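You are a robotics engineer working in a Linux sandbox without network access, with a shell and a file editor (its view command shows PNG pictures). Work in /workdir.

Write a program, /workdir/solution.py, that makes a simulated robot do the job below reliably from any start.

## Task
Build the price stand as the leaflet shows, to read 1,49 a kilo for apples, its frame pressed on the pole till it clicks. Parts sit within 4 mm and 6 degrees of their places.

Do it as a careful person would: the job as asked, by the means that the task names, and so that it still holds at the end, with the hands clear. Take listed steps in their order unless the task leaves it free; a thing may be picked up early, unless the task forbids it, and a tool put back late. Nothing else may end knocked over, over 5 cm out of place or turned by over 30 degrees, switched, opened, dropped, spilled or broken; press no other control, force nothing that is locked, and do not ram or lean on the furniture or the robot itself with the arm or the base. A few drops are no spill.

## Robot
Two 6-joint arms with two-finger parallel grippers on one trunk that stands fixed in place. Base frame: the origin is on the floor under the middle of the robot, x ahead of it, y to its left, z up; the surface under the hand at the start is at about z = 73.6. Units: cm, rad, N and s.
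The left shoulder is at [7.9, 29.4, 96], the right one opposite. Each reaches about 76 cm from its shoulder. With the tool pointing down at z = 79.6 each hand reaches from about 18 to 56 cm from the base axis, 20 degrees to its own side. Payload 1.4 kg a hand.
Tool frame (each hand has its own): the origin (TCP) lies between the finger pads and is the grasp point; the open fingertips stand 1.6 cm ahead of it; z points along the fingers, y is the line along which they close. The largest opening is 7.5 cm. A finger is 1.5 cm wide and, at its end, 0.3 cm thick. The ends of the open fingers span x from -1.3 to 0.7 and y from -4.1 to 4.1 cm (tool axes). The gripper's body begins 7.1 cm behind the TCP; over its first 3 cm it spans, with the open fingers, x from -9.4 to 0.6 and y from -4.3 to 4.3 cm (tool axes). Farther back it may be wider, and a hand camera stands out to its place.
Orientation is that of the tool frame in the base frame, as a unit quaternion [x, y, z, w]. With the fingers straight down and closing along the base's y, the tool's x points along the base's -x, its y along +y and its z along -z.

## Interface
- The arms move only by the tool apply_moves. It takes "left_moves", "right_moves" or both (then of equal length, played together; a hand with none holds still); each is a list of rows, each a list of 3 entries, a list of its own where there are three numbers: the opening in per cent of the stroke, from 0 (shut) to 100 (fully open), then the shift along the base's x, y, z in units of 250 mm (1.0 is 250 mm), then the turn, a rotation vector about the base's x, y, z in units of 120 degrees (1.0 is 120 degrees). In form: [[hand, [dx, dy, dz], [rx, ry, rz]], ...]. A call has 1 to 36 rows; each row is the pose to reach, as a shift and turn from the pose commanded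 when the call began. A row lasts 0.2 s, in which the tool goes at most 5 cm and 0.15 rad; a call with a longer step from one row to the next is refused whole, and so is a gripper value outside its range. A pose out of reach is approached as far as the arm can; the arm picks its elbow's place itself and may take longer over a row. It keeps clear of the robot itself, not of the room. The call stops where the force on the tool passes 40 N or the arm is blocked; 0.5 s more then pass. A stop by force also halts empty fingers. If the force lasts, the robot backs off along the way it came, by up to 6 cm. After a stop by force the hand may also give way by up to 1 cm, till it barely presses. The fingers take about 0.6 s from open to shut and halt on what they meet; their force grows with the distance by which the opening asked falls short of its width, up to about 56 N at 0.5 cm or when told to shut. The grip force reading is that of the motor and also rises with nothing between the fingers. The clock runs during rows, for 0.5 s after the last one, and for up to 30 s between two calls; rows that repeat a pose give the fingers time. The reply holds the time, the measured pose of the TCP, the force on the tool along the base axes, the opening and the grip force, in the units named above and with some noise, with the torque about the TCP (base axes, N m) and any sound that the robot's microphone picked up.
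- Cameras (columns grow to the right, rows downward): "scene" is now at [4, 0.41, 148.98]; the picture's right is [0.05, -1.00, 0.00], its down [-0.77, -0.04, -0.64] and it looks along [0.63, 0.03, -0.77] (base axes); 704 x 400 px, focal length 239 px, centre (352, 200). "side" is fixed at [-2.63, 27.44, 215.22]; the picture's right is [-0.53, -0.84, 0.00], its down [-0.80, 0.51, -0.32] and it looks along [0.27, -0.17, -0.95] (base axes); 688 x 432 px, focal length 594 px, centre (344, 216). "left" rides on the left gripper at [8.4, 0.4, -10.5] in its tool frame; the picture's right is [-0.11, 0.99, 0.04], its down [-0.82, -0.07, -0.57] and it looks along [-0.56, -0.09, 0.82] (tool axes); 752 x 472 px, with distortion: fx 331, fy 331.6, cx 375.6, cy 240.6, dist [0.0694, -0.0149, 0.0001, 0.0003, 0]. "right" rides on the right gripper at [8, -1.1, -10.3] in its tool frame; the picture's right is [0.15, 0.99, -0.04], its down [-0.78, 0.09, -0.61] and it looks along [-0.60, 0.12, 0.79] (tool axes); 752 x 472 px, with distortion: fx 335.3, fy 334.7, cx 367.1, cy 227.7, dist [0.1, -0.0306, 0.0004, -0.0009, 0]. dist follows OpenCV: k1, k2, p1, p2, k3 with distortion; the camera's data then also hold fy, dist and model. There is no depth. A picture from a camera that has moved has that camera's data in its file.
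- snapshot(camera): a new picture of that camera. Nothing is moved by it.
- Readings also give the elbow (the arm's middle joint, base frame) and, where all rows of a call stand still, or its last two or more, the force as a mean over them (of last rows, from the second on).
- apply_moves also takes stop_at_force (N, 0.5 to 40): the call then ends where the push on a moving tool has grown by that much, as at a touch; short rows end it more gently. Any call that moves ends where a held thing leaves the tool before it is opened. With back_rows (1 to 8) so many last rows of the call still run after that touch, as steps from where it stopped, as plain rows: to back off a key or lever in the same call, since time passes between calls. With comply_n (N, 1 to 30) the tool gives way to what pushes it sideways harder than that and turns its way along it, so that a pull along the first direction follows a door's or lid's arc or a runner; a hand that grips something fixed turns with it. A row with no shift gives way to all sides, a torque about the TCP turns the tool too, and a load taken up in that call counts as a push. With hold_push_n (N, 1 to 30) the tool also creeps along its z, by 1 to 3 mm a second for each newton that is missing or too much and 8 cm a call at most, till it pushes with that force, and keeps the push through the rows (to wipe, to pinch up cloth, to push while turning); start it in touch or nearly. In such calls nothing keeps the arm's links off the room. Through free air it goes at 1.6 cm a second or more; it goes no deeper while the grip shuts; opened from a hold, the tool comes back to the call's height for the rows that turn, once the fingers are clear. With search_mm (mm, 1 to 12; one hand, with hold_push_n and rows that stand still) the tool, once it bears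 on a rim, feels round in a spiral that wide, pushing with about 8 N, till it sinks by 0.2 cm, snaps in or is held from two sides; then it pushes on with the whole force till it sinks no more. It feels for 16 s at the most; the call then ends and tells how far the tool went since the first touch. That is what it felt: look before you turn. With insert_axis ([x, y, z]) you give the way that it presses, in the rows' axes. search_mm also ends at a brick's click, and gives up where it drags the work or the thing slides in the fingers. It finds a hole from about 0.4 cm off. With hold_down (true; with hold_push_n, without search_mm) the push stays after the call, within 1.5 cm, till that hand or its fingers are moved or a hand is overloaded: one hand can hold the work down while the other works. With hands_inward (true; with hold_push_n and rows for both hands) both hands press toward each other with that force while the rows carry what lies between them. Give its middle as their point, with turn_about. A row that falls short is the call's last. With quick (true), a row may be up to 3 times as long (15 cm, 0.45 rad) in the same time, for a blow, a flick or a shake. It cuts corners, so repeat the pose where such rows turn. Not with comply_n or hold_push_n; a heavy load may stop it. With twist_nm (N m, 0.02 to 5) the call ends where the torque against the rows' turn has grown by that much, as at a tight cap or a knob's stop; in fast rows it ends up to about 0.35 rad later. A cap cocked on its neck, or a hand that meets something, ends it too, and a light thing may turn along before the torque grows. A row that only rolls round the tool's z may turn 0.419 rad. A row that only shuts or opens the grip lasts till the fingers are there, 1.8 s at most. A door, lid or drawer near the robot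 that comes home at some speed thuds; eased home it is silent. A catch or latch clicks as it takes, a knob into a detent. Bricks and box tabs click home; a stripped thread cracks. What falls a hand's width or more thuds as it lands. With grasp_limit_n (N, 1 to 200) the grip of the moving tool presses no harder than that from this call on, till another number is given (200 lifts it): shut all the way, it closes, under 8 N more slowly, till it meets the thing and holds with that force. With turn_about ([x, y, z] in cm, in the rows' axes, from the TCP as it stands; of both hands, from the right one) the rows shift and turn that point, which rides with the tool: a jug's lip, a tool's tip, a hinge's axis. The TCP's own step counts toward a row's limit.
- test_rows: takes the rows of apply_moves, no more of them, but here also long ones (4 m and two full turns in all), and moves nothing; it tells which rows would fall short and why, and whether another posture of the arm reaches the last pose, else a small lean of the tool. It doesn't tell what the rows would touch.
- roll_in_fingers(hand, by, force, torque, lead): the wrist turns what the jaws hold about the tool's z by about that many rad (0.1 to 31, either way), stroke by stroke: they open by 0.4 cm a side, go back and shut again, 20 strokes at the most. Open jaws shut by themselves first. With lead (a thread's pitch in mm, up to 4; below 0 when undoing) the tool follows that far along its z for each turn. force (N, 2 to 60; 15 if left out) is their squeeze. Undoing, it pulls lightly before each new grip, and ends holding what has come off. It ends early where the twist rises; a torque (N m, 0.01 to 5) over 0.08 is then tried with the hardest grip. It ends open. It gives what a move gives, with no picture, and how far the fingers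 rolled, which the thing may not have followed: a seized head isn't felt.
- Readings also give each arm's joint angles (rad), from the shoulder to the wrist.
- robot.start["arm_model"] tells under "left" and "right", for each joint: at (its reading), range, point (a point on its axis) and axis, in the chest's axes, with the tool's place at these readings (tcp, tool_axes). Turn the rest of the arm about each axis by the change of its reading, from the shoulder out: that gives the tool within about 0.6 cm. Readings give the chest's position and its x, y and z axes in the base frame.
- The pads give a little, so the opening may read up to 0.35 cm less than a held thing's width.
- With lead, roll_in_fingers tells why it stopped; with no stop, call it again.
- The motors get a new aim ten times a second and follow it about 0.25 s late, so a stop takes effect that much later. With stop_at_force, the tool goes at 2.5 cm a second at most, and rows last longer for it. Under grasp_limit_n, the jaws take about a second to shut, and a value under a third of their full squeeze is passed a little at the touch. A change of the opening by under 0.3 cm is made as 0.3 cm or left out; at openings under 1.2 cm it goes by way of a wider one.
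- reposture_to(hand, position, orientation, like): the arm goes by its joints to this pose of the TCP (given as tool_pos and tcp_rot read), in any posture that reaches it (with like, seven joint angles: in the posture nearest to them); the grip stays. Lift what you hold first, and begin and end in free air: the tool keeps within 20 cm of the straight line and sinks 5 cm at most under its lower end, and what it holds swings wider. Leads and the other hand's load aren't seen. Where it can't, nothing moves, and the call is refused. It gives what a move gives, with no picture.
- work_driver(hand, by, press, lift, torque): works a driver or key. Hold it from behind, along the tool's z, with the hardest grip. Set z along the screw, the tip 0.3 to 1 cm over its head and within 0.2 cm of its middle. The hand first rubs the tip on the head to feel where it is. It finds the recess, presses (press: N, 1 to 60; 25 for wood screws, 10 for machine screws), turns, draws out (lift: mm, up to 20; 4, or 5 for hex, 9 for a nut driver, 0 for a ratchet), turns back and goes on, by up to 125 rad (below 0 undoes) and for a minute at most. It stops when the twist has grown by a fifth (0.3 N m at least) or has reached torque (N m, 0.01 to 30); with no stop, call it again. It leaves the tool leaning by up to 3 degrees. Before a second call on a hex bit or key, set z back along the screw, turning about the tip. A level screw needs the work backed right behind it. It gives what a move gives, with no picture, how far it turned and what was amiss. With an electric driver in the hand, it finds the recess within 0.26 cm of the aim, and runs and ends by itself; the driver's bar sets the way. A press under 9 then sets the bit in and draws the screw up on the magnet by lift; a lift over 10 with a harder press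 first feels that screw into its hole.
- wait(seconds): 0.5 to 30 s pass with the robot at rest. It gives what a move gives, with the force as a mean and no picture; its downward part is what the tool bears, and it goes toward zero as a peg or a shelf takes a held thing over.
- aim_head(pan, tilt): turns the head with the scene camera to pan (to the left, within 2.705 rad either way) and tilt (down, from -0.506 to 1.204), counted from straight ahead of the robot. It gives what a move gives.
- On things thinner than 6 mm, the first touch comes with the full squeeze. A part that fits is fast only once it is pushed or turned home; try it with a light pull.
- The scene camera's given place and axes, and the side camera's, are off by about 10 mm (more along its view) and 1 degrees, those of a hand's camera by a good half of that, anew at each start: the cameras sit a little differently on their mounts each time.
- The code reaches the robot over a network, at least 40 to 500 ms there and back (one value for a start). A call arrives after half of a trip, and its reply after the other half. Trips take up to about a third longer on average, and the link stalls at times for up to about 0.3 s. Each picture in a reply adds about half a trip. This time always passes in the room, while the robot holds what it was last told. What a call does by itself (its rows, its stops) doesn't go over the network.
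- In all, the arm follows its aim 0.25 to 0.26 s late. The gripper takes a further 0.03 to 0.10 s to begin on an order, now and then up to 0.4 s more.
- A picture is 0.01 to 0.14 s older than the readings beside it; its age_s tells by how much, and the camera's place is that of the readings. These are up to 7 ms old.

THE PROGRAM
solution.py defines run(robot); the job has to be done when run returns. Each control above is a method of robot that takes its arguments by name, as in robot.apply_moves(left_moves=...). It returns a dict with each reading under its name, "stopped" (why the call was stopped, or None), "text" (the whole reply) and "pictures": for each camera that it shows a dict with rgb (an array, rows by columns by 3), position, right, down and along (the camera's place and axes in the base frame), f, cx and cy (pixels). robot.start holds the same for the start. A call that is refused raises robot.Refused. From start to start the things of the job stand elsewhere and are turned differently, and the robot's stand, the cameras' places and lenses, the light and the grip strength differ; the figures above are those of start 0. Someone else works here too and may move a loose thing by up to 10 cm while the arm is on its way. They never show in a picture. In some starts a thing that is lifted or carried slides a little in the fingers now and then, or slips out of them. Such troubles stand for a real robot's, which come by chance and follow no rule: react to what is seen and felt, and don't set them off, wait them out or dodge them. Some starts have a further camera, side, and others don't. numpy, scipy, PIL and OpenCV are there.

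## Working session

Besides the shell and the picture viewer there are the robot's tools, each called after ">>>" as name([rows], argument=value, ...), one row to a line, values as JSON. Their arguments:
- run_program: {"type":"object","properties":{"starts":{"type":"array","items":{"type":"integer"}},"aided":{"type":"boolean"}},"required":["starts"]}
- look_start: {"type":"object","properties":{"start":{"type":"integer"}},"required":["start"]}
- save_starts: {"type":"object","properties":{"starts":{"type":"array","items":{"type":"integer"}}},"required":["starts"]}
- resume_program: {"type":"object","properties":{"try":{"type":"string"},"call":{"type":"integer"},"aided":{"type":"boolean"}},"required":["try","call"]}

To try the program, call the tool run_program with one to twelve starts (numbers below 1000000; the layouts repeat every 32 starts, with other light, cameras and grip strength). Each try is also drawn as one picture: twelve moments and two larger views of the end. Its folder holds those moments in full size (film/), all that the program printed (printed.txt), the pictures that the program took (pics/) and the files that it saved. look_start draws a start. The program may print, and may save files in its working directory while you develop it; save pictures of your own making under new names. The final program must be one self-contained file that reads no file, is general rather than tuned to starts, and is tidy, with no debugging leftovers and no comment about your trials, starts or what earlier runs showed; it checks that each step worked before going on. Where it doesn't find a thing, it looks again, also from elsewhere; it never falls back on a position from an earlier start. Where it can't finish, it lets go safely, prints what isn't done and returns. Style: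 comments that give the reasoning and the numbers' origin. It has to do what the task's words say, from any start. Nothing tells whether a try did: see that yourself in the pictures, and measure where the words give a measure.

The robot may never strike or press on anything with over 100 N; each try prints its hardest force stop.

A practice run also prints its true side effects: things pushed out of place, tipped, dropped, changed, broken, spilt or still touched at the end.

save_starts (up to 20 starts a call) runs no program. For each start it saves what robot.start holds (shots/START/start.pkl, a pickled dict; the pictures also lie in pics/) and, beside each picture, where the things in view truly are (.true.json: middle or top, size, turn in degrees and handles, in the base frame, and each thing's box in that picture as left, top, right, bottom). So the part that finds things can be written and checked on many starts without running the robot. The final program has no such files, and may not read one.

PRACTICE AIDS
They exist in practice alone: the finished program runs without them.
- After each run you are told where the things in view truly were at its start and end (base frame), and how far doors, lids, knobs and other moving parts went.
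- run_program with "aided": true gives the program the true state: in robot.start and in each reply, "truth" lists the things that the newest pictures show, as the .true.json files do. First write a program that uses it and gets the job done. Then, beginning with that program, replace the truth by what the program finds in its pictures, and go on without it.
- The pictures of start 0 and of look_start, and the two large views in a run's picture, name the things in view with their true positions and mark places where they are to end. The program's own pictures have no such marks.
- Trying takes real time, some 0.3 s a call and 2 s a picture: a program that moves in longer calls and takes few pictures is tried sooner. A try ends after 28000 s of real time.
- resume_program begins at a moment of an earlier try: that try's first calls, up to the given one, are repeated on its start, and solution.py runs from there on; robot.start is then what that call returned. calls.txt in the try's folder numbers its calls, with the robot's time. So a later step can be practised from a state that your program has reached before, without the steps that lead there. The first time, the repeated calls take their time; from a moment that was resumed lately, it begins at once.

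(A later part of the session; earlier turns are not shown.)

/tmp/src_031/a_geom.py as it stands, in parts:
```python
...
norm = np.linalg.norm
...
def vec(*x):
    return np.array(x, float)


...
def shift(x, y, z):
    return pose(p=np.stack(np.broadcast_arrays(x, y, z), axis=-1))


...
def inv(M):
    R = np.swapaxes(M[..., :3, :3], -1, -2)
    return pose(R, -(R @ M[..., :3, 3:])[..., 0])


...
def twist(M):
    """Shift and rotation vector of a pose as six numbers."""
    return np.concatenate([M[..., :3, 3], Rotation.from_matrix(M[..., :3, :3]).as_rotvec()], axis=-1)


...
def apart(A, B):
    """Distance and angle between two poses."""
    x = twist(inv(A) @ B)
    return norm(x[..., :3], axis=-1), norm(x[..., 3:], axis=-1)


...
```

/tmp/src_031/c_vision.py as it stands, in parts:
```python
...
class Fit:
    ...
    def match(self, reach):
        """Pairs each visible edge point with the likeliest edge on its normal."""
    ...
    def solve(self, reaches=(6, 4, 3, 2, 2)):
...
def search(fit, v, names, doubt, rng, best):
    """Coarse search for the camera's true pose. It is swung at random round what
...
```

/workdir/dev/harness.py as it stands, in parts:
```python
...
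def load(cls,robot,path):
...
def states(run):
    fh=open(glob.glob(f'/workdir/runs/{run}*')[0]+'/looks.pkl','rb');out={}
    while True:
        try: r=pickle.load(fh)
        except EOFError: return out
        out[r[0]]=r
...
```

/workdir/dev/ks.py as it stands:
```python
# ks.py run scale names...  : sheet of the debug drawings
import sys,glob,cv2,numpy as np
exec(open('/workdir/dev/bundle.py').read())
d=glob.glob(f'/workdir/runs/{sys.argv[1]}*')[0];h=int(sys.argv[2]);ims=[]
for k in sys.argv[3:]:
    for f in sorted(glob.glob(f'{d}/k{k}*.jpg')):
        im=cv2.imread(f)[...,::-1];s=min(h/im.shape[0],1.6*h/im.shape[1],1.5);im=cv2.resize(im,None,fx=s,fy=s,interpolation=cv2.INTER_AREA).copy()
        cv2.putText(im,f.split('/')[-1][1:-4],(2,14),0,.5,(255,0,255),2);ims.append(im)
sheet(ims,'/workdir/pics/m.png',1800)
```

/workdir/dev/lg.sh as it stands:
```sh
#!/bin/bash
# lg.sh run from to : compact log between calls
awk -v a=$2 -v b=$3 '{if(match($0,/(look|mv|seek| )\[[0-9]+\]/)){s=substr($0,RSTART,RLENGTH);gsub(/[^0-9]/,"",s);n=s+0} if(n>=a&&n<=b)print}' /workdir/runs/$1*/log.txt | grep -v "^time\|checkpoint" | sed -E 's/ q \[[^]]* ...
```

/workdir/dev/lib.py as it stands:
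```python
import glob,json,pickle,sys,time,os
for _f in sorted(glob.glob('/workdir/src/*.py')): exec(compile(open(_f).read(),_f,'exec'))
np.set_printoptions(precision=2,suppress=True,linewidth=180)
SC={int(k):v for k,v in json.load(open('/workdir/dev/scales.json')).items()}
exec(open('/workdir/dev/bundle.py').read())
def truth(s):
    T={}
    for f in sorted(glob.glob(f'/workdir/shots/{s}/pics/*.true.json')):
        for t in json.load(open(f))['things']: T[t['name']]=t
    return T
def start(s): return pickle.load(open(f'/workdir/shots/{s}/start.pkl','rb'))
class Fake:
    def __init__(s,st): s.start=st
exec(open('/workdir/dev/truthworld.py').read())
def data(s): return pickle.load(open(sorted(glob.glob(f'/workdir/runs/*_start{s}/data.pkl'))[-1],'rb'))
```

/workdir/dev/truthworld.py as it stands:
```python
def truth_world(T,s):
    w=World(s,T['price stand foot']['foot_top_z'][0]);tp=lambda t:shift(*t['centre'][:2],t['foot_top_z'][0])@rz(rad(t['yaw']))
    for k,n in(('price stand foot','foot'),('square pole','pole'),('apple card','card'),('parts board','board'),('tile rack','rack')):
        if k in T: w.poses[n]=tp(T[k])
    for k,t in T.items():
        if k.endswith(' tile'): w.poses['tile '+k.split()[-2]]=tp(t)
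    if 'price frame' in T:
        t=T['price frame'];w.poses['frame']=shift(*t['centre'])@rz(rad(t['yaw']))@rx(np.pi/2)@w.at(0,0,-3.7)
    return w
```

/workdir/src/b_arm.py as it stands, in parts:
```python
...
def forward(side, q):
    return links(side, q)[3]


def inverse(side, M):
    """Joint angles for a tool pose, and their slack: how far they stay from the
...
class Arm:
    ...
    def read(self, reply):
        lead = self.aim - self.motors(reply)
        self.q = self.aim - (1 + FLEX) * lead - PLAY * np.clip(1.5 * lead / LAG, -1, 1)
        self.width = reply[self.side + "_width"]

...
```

View /workdir/pics/m.png

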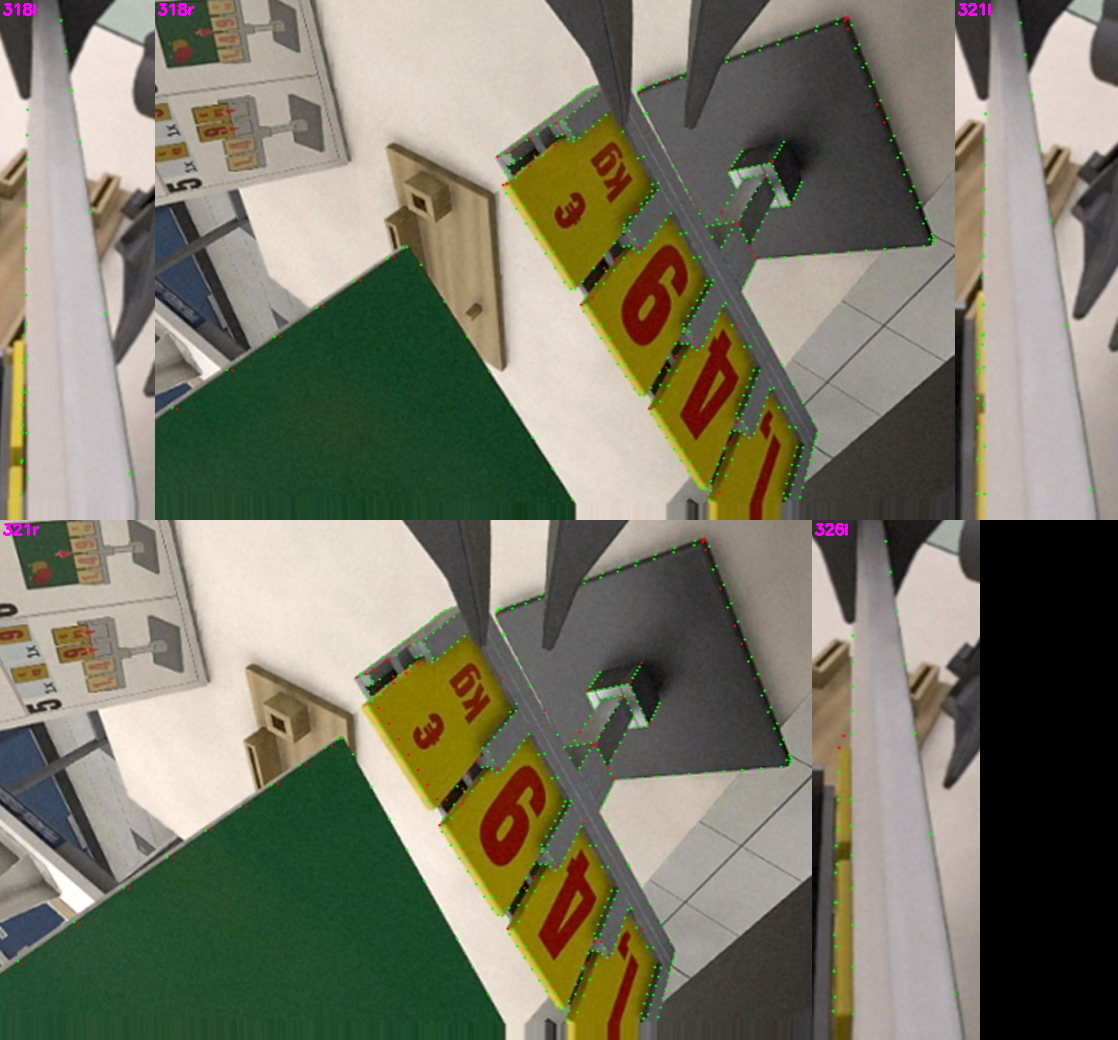

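```bash
cd /workdir; cat > dev/ins.sh <<'E'
#!/bin/bash
# ins.sh run part lines: the log from the hover on
grep -A${3:-20} "checkpoint $2 at" /workdir/runs/$1*/log.txt | sed -E 's/ doubt\[[^]]*\] [0-9.]+s//; s/ d_.*//; s/ dr\[[^]]*\]| dl\[[^]]*\]//g; s/ (pole|one|four|nine):[^ ]*//g; s/([0-9]\.[0-9])[0-9]([] \/])/\1\2/g; s/ +/ /g; s/\[ /[/g; s/ \]/]/g'| cut -c1-130 | head -${3:-20}
E
chmod +x dev/ins.sh; dev/ins.sh 039_start132 one 19; dev/ins.sh 039_start136 kilo 12;  dev/ins.sh 039_start135 card 12;  dev/ins.sh 039_start141 card 12
```

```text
== checkpoint one at call 153
 mv[154] l travel 37.7 miss [0.0 -0.0 -0.1] q [-2 5 -2 -6 -1 -6] F [-0.1, 0.3, 0.7]
 look[156] r+l foot:0.8/0.9 frame:0.6/0.70
off [0.7 -1.6 7.9 3.7 -6.6 -1.8]
 mv[157] r trace 3.8 miss [0.2 -0.1 -0.0] q [-5 -1 3 -3 1 -6] F [0.0, -0.5, 0.8]
 look[159] r+l foot:0.9/0.9 frame:0.5/0.76
off [0.8 -0.3 4.2 2.3 -9.2 -2.8]
 mv[160] r settle 0.2 miss [-0.0 0.0 -0.0] q [1 0 2 -2 0 -1] F [-0.5, -1.9, -0.4]
 mv[162] r trace 2.8 miss [-0.1 0.8 1.9] q [3 -27 -25 3 -32 -15] F [1.4, 1.7, 6.5]
 look[164] r+l foot:0.9/0.9 frame:0.7/0.73
off [-0.5 0.4 3.6 4.2 4.4 1.0]
try 2 [-0.5 0.4 0.7]
 mv[165] r trace 1.9 miss [0.0 0.0 0.1] q [-3 8 -15 14 -6 5] F [0.3, 0.4, -1.8]
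 look[167] r+l foot:0.9/0.8 frame:0.6/0.77
off [-0.9 0.9 5.4 2.1 2.6 0.4]
 mv[168] r trace 1.7 miss [0.0 0.0 -0.4] q [-2 16 -7 3 -6 -1] F [2.7, 3.8, 0.5]
 look[170] r+l foot:0.9/0.8 frame:0.5/0.76
off [0.4 -0.4 4.1 1.6 -8.7 -2.8]
 mv[171] r settle 0.3 miss [-0.1 -0.1 -0.3] q [1 7 1 4 0 -3] F [1.8, 1.4, -0.7]
== checkpoint kilo at call 217
 mv[218] l travel 48.5 miss [-0.0 0.0 -0.0] q [0 -4 6 -11 -1 -5] F [0.0, 1.9, 2.3]
 look[220] r+l foot:0.9/0.9 frame:0.7/0.8 kilo:0.8/0.88
off [0.8 -0.4 7.0 2.6 -9.6 -2.6]
 mv[221] r trace 2.6 miss [-0.0 0.0 -0.1] q [3 8 -6 6 0 -3] F [-0.1, 0.7, 1.7]
 look[223] r+l foot:0.9/0.9 frame:0.6/0.8 kilo:0.9/0.80
off [0.5 -0.4 4.2 2.2 -8.6 -2.0]
 mv[225] r trace 2.8 miss [0.6 -0.1 1.7] q [-7 -40 -16 8 18 9] F [2.2, 1.3, 7.3]
 look[227] r+l foot:0.9/0.9 frame:0.8/0.7 kilo:0.8/0.79
off [0.3 0.4 3.6 2.9 -3.8 -1.6]
try 2 [0.3 0.4 0.7]
 mv[228] r trace 1.9 miss [0.3 0.1 0.1] q [-6 7 -16 2 -5 -3] F [-0.3, -0.6, -2.6]
== checkpoint card at call 245
 mv[246] r travel 46.9 miss [0.0 0. -0.0] q [0 -2 3 -6 3 8] F [0.3, -1.0, 2.2]
 look[248] l+r foot:0.9/0.8 frame:0.0/0.7 kilo:0.0/0.5 card:0.8/0.80
off [-0.1 1.3 8.9 3.1 7.0 -4.]
 mv[249] l trace 1.9 miss [-0.1 -0.0 0.1] q [-1 0 -5 6 2 1] F [3.2, -3.2, 1.7]
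 look[251] l+r foot:0.9/0.8 frame:0.5/0.7 kilo:0.0/0.6 card:0.8/0.77
off [-0.5 0.3 6.8 -0.2 4.8 -0.1]
 mv[253] l trace 3.9 miss [0.2 0.1 0.0] q [5 7 -12 10 -6 7] F [3.6, -2.5, 0.9]
 look[255] l+r foot:0.9/0.8 frame:0.0/0.7 kilo:0.8/0.7 card:0.8/0.69
off [-0.1 0.7 2.2 -0.7 1.3 -0.3]
try 2 [-0.1 0.7 -2.1]
 mv[256] l trace 5.5 miss [0.0 0.0 -0.2] q [1 2 5 -2 -2 0] F [-2.8, 3.4, -3.5]
== checkpoint card at call 254
 mv[255] r travel 42.2 miss [-0.4 0.1 -0.2] q [5 0 21 -29 -1 21] F [-0.4, 0.4, 1.0]
 look[257] l+r foot:0.0/0.9 frame:0.2/0.7 kilo:0.0/0.7 card:0.8/0.72
off [-1.2 0.3 8.7 0.1 6.9 0.7]
 mv[258] l trace 1.2 miss [-0.1 0.1 -0.3] q [-2 8 -2 12 -5 -4] F [2.5, -4.4, 2.6]
 look[260] l+r foot:0.0/0.9 frame:0.4/0.7 kilo:0.0/0.7 card:0.8/0.80
off [-0.8 0.4 6.9 0.4 6.2 0.1]
 mv[261] l settle 0.5 miss [-0.0 0.0 -0.2] q [0 4 3 2 1 1] F [1.7, -1.2, 0.6]
 mv[262] l settle 0.2 miss [-0.0 0.0 -0.2] q [-1 -1 8 -2 0 -1] F [-0.7, 0.4, -2.9]
 mv[263] l settle 0.2 miss [0.0 -0.0 0.0] q [0 2 -4 2 0 1] F [-0.4, 1.4, -3.3]
 mv[265] l trace 4.1 miss [-0.2 -0.1 2.2] q [-4 -36 -24 15 8 -7] F [1.7, -2.6, 8.3]
 look[267] l+r foot:0.0/0.9 frame:0.3/0.7 kilo:0.0/0.4 card:0.7/0.81
```

```bash
cd /workdir; cat > dev/qual.py <<'E'
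import re,glob,sys,numpy as np,collections
D=collections.defaultdict(list)
for f in sorted(sum([glob.glob(f'runs/{r}*/log.txt') for r in sys.argv[1:]],[])):
    for l in open(f):
        m=re.match(r' look\[(\d+)\] (\S+)',l)
        if not m: continue
        for n in re.findall(r'd_(?:tile )?(\w+)\[',l):
            q=[float(x) for x in re.search(r' %s:([0-9./]+)'%n,l).group(1).split('/')]
            D[n if n in('foot','pole','frame','card','rack','board') else 'tile'].append((max(q),f.split('start')[1].split('/')[0]+':'+m.group(1)))
for k,v in D.items():
    v.sort();print(k,len(v),np.percentile([a for a,_ in v],[5,25,50]).round(2),*[f'{a}@{b}' for a,b in v[:9] if a<.56])
E
python3 dev/qual.py 038 039; dev/lg.sh 039_start132 255 300 150 | grep -v "mv\[\|cand\|seek" | sed -E 's/ d[lr]\[[^]]*\]//g; s/ (six|seven|pole|one|four|nine):[^ ]*//g' | head -24
```

```text
board 17 [0.62 0.66 0.72]
rack 17 [0.6  0.7  0.72]
foot 158 [0.79 0.85 0.89]
pole 161 [0.59 0.67 0.73] 0.53@142:112 0.55@135:40
frame 470 [0.69 0.74 0.78] 0.26@142:62 0.46@129:97
tile 438 [0.69 0.79 0.84] 0.22@132:301 0.23@132:341 0.29@132:346 0.41@132:335 0.52@133:164 0.52@133:166
card 126 [0.46 0.7  0.81] 0.4@131:344 0.43@131:341 0.43@131:367 0.43@135:233 0.43@135:235 0.46@131:339 0.46@131:348 0.48@135:238 0.51@131:361
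 look[257] r+l foot:0.89/0.9 frame:0.65/0.7 d
off [0.2 -0.8 7.1 3.0 -7.7 -3.0]
 look[260] r+l foot:0.89/0.9 frame:0.66/0.7 d_tile
off [0.5 -0.4 4.3 1.7 -8.4 -1.9]
 look[264] r+l foot:0.92/0.9 frame:0.67/0.7 d_til
off [0.0 0.0 1.5 0.1 0.3 -0.0]
try 2 [0.0 0.0 -1.3]
 look[270] r+l foot:0.94/0.9 frame:0.68/0.7 d_til
off [0. -0.0 0.0 1.0 0.2 -0.3]
height 0.03
===== tile nine
 look[273] r rack:0.6 kilo:0.5 d_tile nine[0.0 -0.2 -0. -0.8 0.0 -0.7]
 look[275] r rack:0.6 kilo:0.4 d_tile nine[-0.0 -0.0 -0. -0.7 -0.1 0.3]
 look[277] r rack:0.7 kilo:0.5 d_tile nine[0.0 -0.0 -0. -0.5 0.0 0.2]
 look[280] r rack:0.6 kilo:0.4 d_tile nine[-0.0 -0.0 0.1 -0.3 -0.2 -0.1]
 look[284] r+l foot:0.86/0.8 frame:0.65/0.8 dl[-0.1 0.1 0. -0.2 -
off [0.5 -0.6 6.9 2.7 -8.9 -3.4]
 look[287] r+l foot:0.87/0.8 frame:0.71/0.7 dl[-0. -0.0 0.0 -0.0 
off [0.3 -0.2 4.5 2.4 -8.8 -2.3]
 look[292] r+l foot:0.91/0.8 frame:0.69/0.7 dl[0. 0.0 0.0 -0.0 0
off [0.1 0.0 1.3 0.6 -0.3 0.6]
try 2 [0.1 0.0 -1.5]
 look[298] r+l foot:0.94/0.8 frame:0.65/0.8 dl[0. -0.0 -0.0 -0.0
off [-0. 0.0 0.0 -0.7 0.0 -0.2]
```

```bash
cd /workdir; dev/lg.sh 039_start132 300 347 170 | grep -v "mv\[" | grep -v "cand \(foot\|rack\|board\)" | sed -E 's/ d[lr_].*//g; s/ (six|seven|pole|one|four|nine|foot):[^ ]*//g' | head -40|tr '\n' ';'; ls runs/039_start132/k3* | xargs -n1 basename | tr '\n' ' '; python3 dev/ks.py 039_start132 330 273 301 31 32 33
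```

```text
 look[301] r rack:0.2 kilo:0.2;Trouble with the tile kilo: the tile kilo can't be seen where expected; seek[304] foot scene True 1.0s table; seek[304] board scene True 0.6s table; seek[304] rack scene True 0.9s table; cand tile kilo [48.4 -12.8 75.0] yaw -75 up 1.0 col 0.7 edge 0.75; cand tile kilo [48.1 -13.0 75.0] yaw -123 up 1.0 col 0.6 edge 0.42; cand tile kilo [48.2 -13.0 75.0] yaw -104 up 1.0 col 0.6 edge 0.50; cand tile kilo [46.2 -14.3 75.0] yaw -82 up 0.0 col 0.6 edge 0.67; cand tile kilo [51.9 -13.6 75.0] yaw -83 up -0.0 col 0.6 edge 0.92; cand tile kilo [48.9 -10.4 75.5] yaw -163 up -0.0 col 0.6 edge 0.54; cand tile kilo [48.7 -12.9 74.9] yaw -79 up 1.0 col 0.7 edge 0.76; seek[304] tile kilo scene True 0.3s rack; look[306] r board:0.0 rack:0.6; cand tile kilo [48.7 -13.2 74.9] yaw -82 up 1.0 col 0.7 edge 0.83; cand tile kilo [48.7 -13.1 75.0] yaw -103 up 1.0 col 0.7 edge 0.50; cand tile kilo [48.2 -13.3 75.0] yaw -63 up 1.0 col 0.7 edge 0.52; cand tile kilo [50.2 -10.9 75.0] yaw 13 up -0.1 col 0.7 edge 0.80; cand tile kilo [50.9 -16.3 75.0] yaw -169 up 0.0 col 0.7 edge 0.58; cand tile kilo [46.6 -13.9 75.] yaw 94 up -0.0 col 0.6 edge 0.48; cand tile kilo [52.4 -13.6 74.2] yaw -84 up 0.2 col 0.5 edge 0.38; seek[306] tile kilo right True 0.4s rack; figure tile kilo right kilo; look[308] r rack:0.6 kilo:0.7; look[310] r rack:0.7 kilo:0.8; look[312] r rack:0.7 kilo:0.7; look[317] r kilo:0.7 rack:0.7; look[321] r+l frame:0.20/0.8 kilo:0.71/0.3;off [1.0 0.0 7.4 -0.3 -7.1 -0.4]; look[324] r+l frame:0.25/0.8 kilo:0.80/0.2;off [0.7 -0.5 4.4 2.8 -8.4 -2.4]; look[329] r+l frame:0.14/0.8 kilo:0.84/0.1;off [-0.0 -0.0 1.9 1.3 0.6 0.8];try 2 [-0.0 -0.0 -0.9]; look[335] r+l frame:0.38/0.8 kilo:0.41/0.0;Trouble with the tile kilo: the tile kilo can't be seen where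 expected; seek[339] foot scene True 1.0s table; seek[339] board scene True 0.6s table; seek[339] rack scene True 0.8s table; look[341] l frame:0.6 kilo:0.2;k301r.jpg k304ss.jpg k306r.jpg k306sr.jpg k308r.jpg k310r.jpg k312r.jpg k317r.jpg k321l.jpg k321r.jpg k324l.jpg k324r.jpg k329l.jpg k329r.jpg k335l.jpg k335r.jpg k339ss.jpg k341l.jpg k344ss.jpg k346l.jpg 
```

View /workdir/pics/m.png

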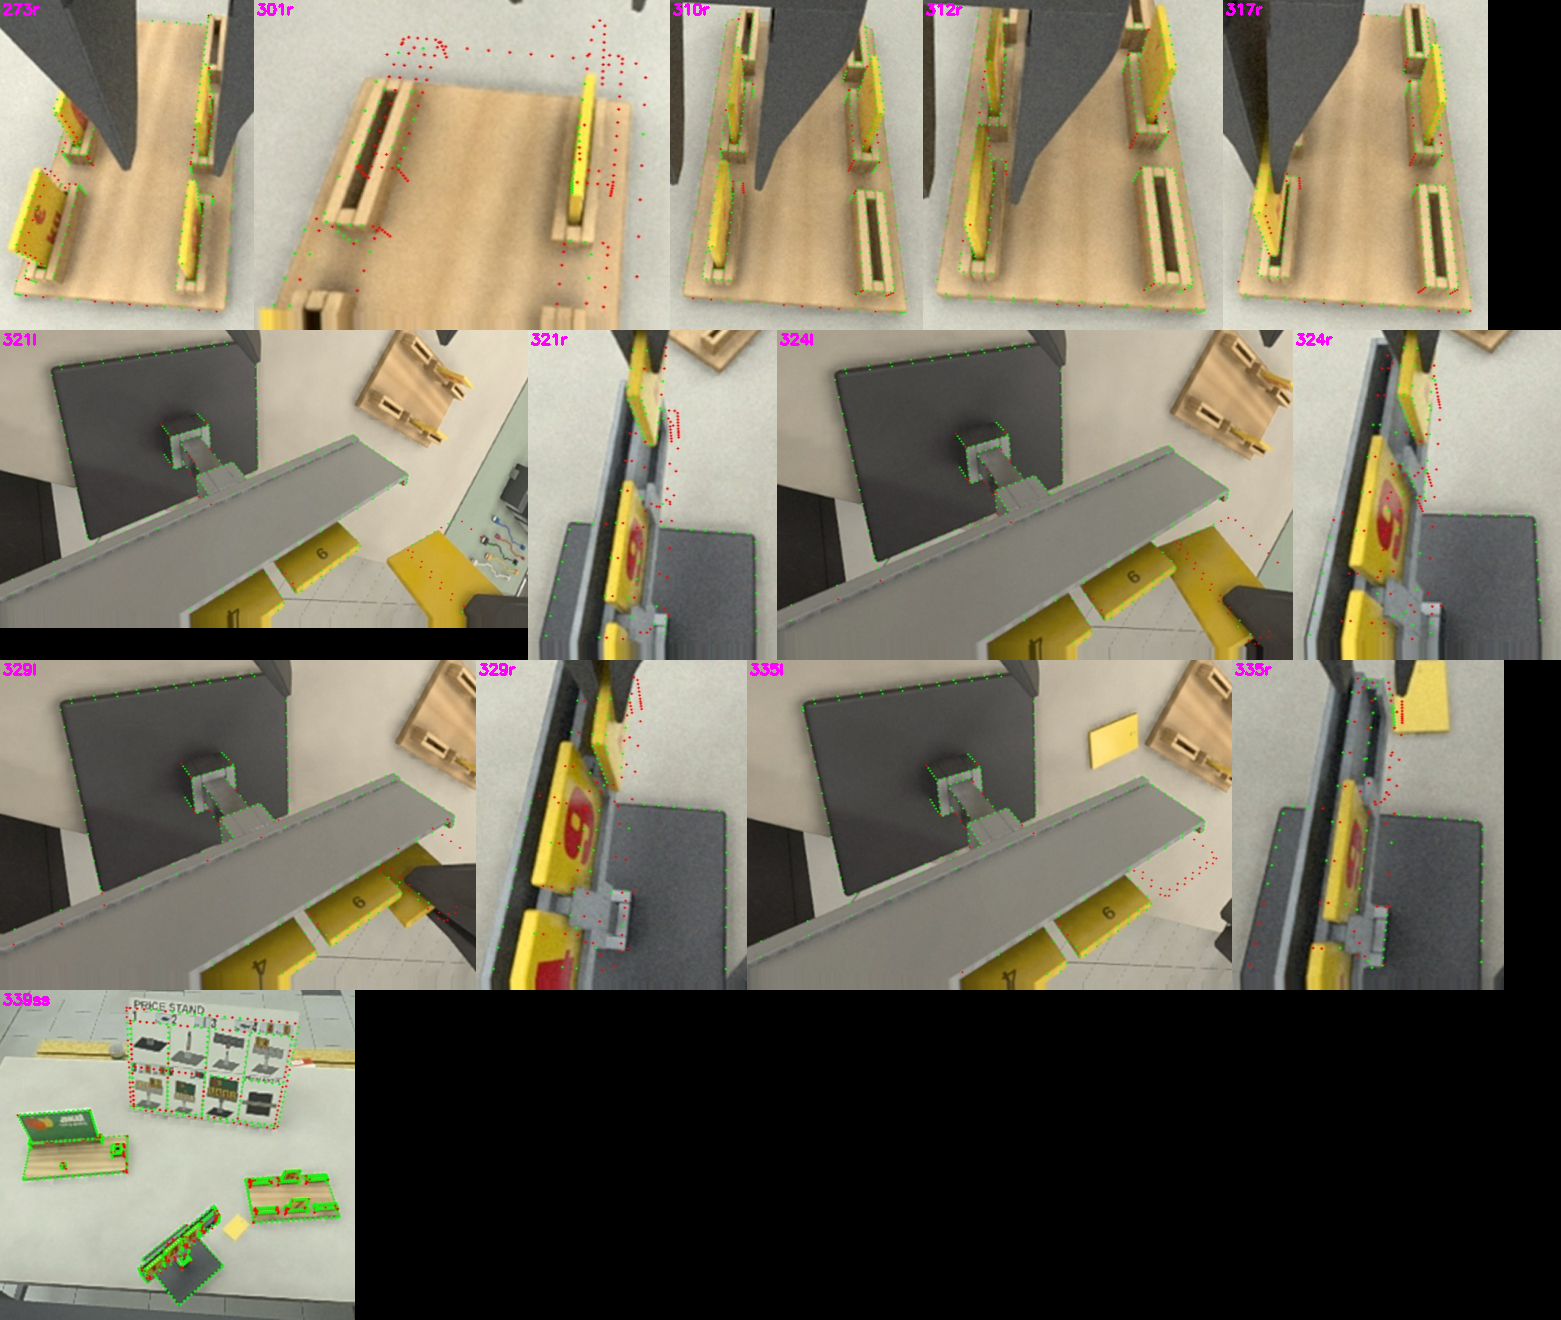

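```bash
cd /workdir; cat > dev/err.py <<'E'
exec(open('dev/replay.py').read())
D={}
for d in sorted(glob.glob('runs/03[89]*')):
    S=states(d[5:]);rows={'left':[],'right':[]};prev=None
    for n in sorted(S):
        g=pickle.loads(S[n][1])[1]
        for a in g['arms']:
            if a.checked is None or 'tile one' not in g['world'].poses: continue
            q=inverse(a.side,a.checked)[0];r=rows[a.side]
            if r and apart(forward(a.side,r[-1][0]),a.checked)[0]<12 and apart(forward(a.side,r[-1][0]),a.checked)[1]<.4: 
                continue
            if not a.load and (a.held in(None,'pole','card') or 'tile' in a.held) : r.append((q,twist(a.error),n,a.checked[2,3]))
    D[d[-3:]]=rows
pickle.dump(D,open('/tmp/err.pkl','wb'))
E
python3 dev/err.py; cat > dev/err2.py <<'E'
exec(open('dev/lib.py').read())
D=pickle.load(open('/tmp/err.pkl','rb'))
def basis(side,q):
    M=forward(side,q);J=twist(inv(M)@forward(side,q+1e-4*np.eye(6))).T/1e-4
    lev=(forward(side,q+1e-4*np.eye(6))@shift(-4,0,-10)-M@shift(-4,0,-10))[:,2,3]/1e-4
    return np.c_[J*[.012,.012,.012,.025,.025,.025],np.r_[M[:3,:3].T,np.zeros((3,3))]*.5,np.diag([.2,.2,.2,.015,.015,.015]),J@(lev*[0,1,1,0,0,0])*3e-4,J@(lev*[0,0,0,1,1,0])*1e-3]
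R=np.diag(vec(.25,.25,.25,.008,.008,.008)**2);A=[];B=[];Z=[];TH=[];big=[]
for s,rows in D.items():
    for side,r in rows.items():
        th=np.zeros(17);P=np.eye(17);last=None
        for q,e,n,z in r:
            H=basis(side,q)
            if last is not None: A.append(e-last);B.append(e-H@th);Z.append(e);big.append((round(np.degrees(norm((e-H@th)[3:])),1),s,side[0],n))
            v=e-H@th;S=H@P@H.T+R;k=max(1,v@np.linalg.solve(S,v)/8)
            K=P@H.T@np.linalg.inv(H@P@H.T+R*k**2);th=th+K@v;P=P-K@H@P;last=e
        TH.append(th)
for n,X in(('zero',Z),('last',A),('model',B)):
    X=np.array(X);print(n,len(X),np.percentile(norm(X[:,:3],axis=1),[50,90,99]),np.degrees(np.percentile(norm(X[:,3:],axis=1),[50,90,99])))
print(np.mean(TH,0),np.std(TH,0),sep='\n');print([tuple(map(str,b)) for b in sorted(big)[-8:]])
E
python3 dev/err2.py
```

```text
zero 303 [0.61 1.2  1.74] [2.92 4.39 6.89]
last 303 [0.46 0.98 1.72] [1.39 3.23 5.13]
model 303 [0.34 0.85 1.71] [0.78 1.84 3.25]
[ 0.13 -0.3  -0.06 -0.25  0.13 -0.03 -0.06 -0.05 -0.08  0.24 -0.06  0.06  0.05  0.    0.   -0.2  -0.38]
[0.64 0.62 0.32 0.98 0.61 1.04 0.76 0.63 0.47 0.57 0.31 0.64 0.42 0.34 0.64 0.3  0.48]
[('2.9', '131', 'l', '319'), ('3.0', '132', 'r', '322'), ('3.2', '132', 'r', '111'), ('3.2', '141', 'l', '69'), ('3.3', '131', 'l', '67'), ('3.5', '135', 'l', '234'), ('3.7', '141', 'l', '258'), ('4.3', '142', 'l', '257')]
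```

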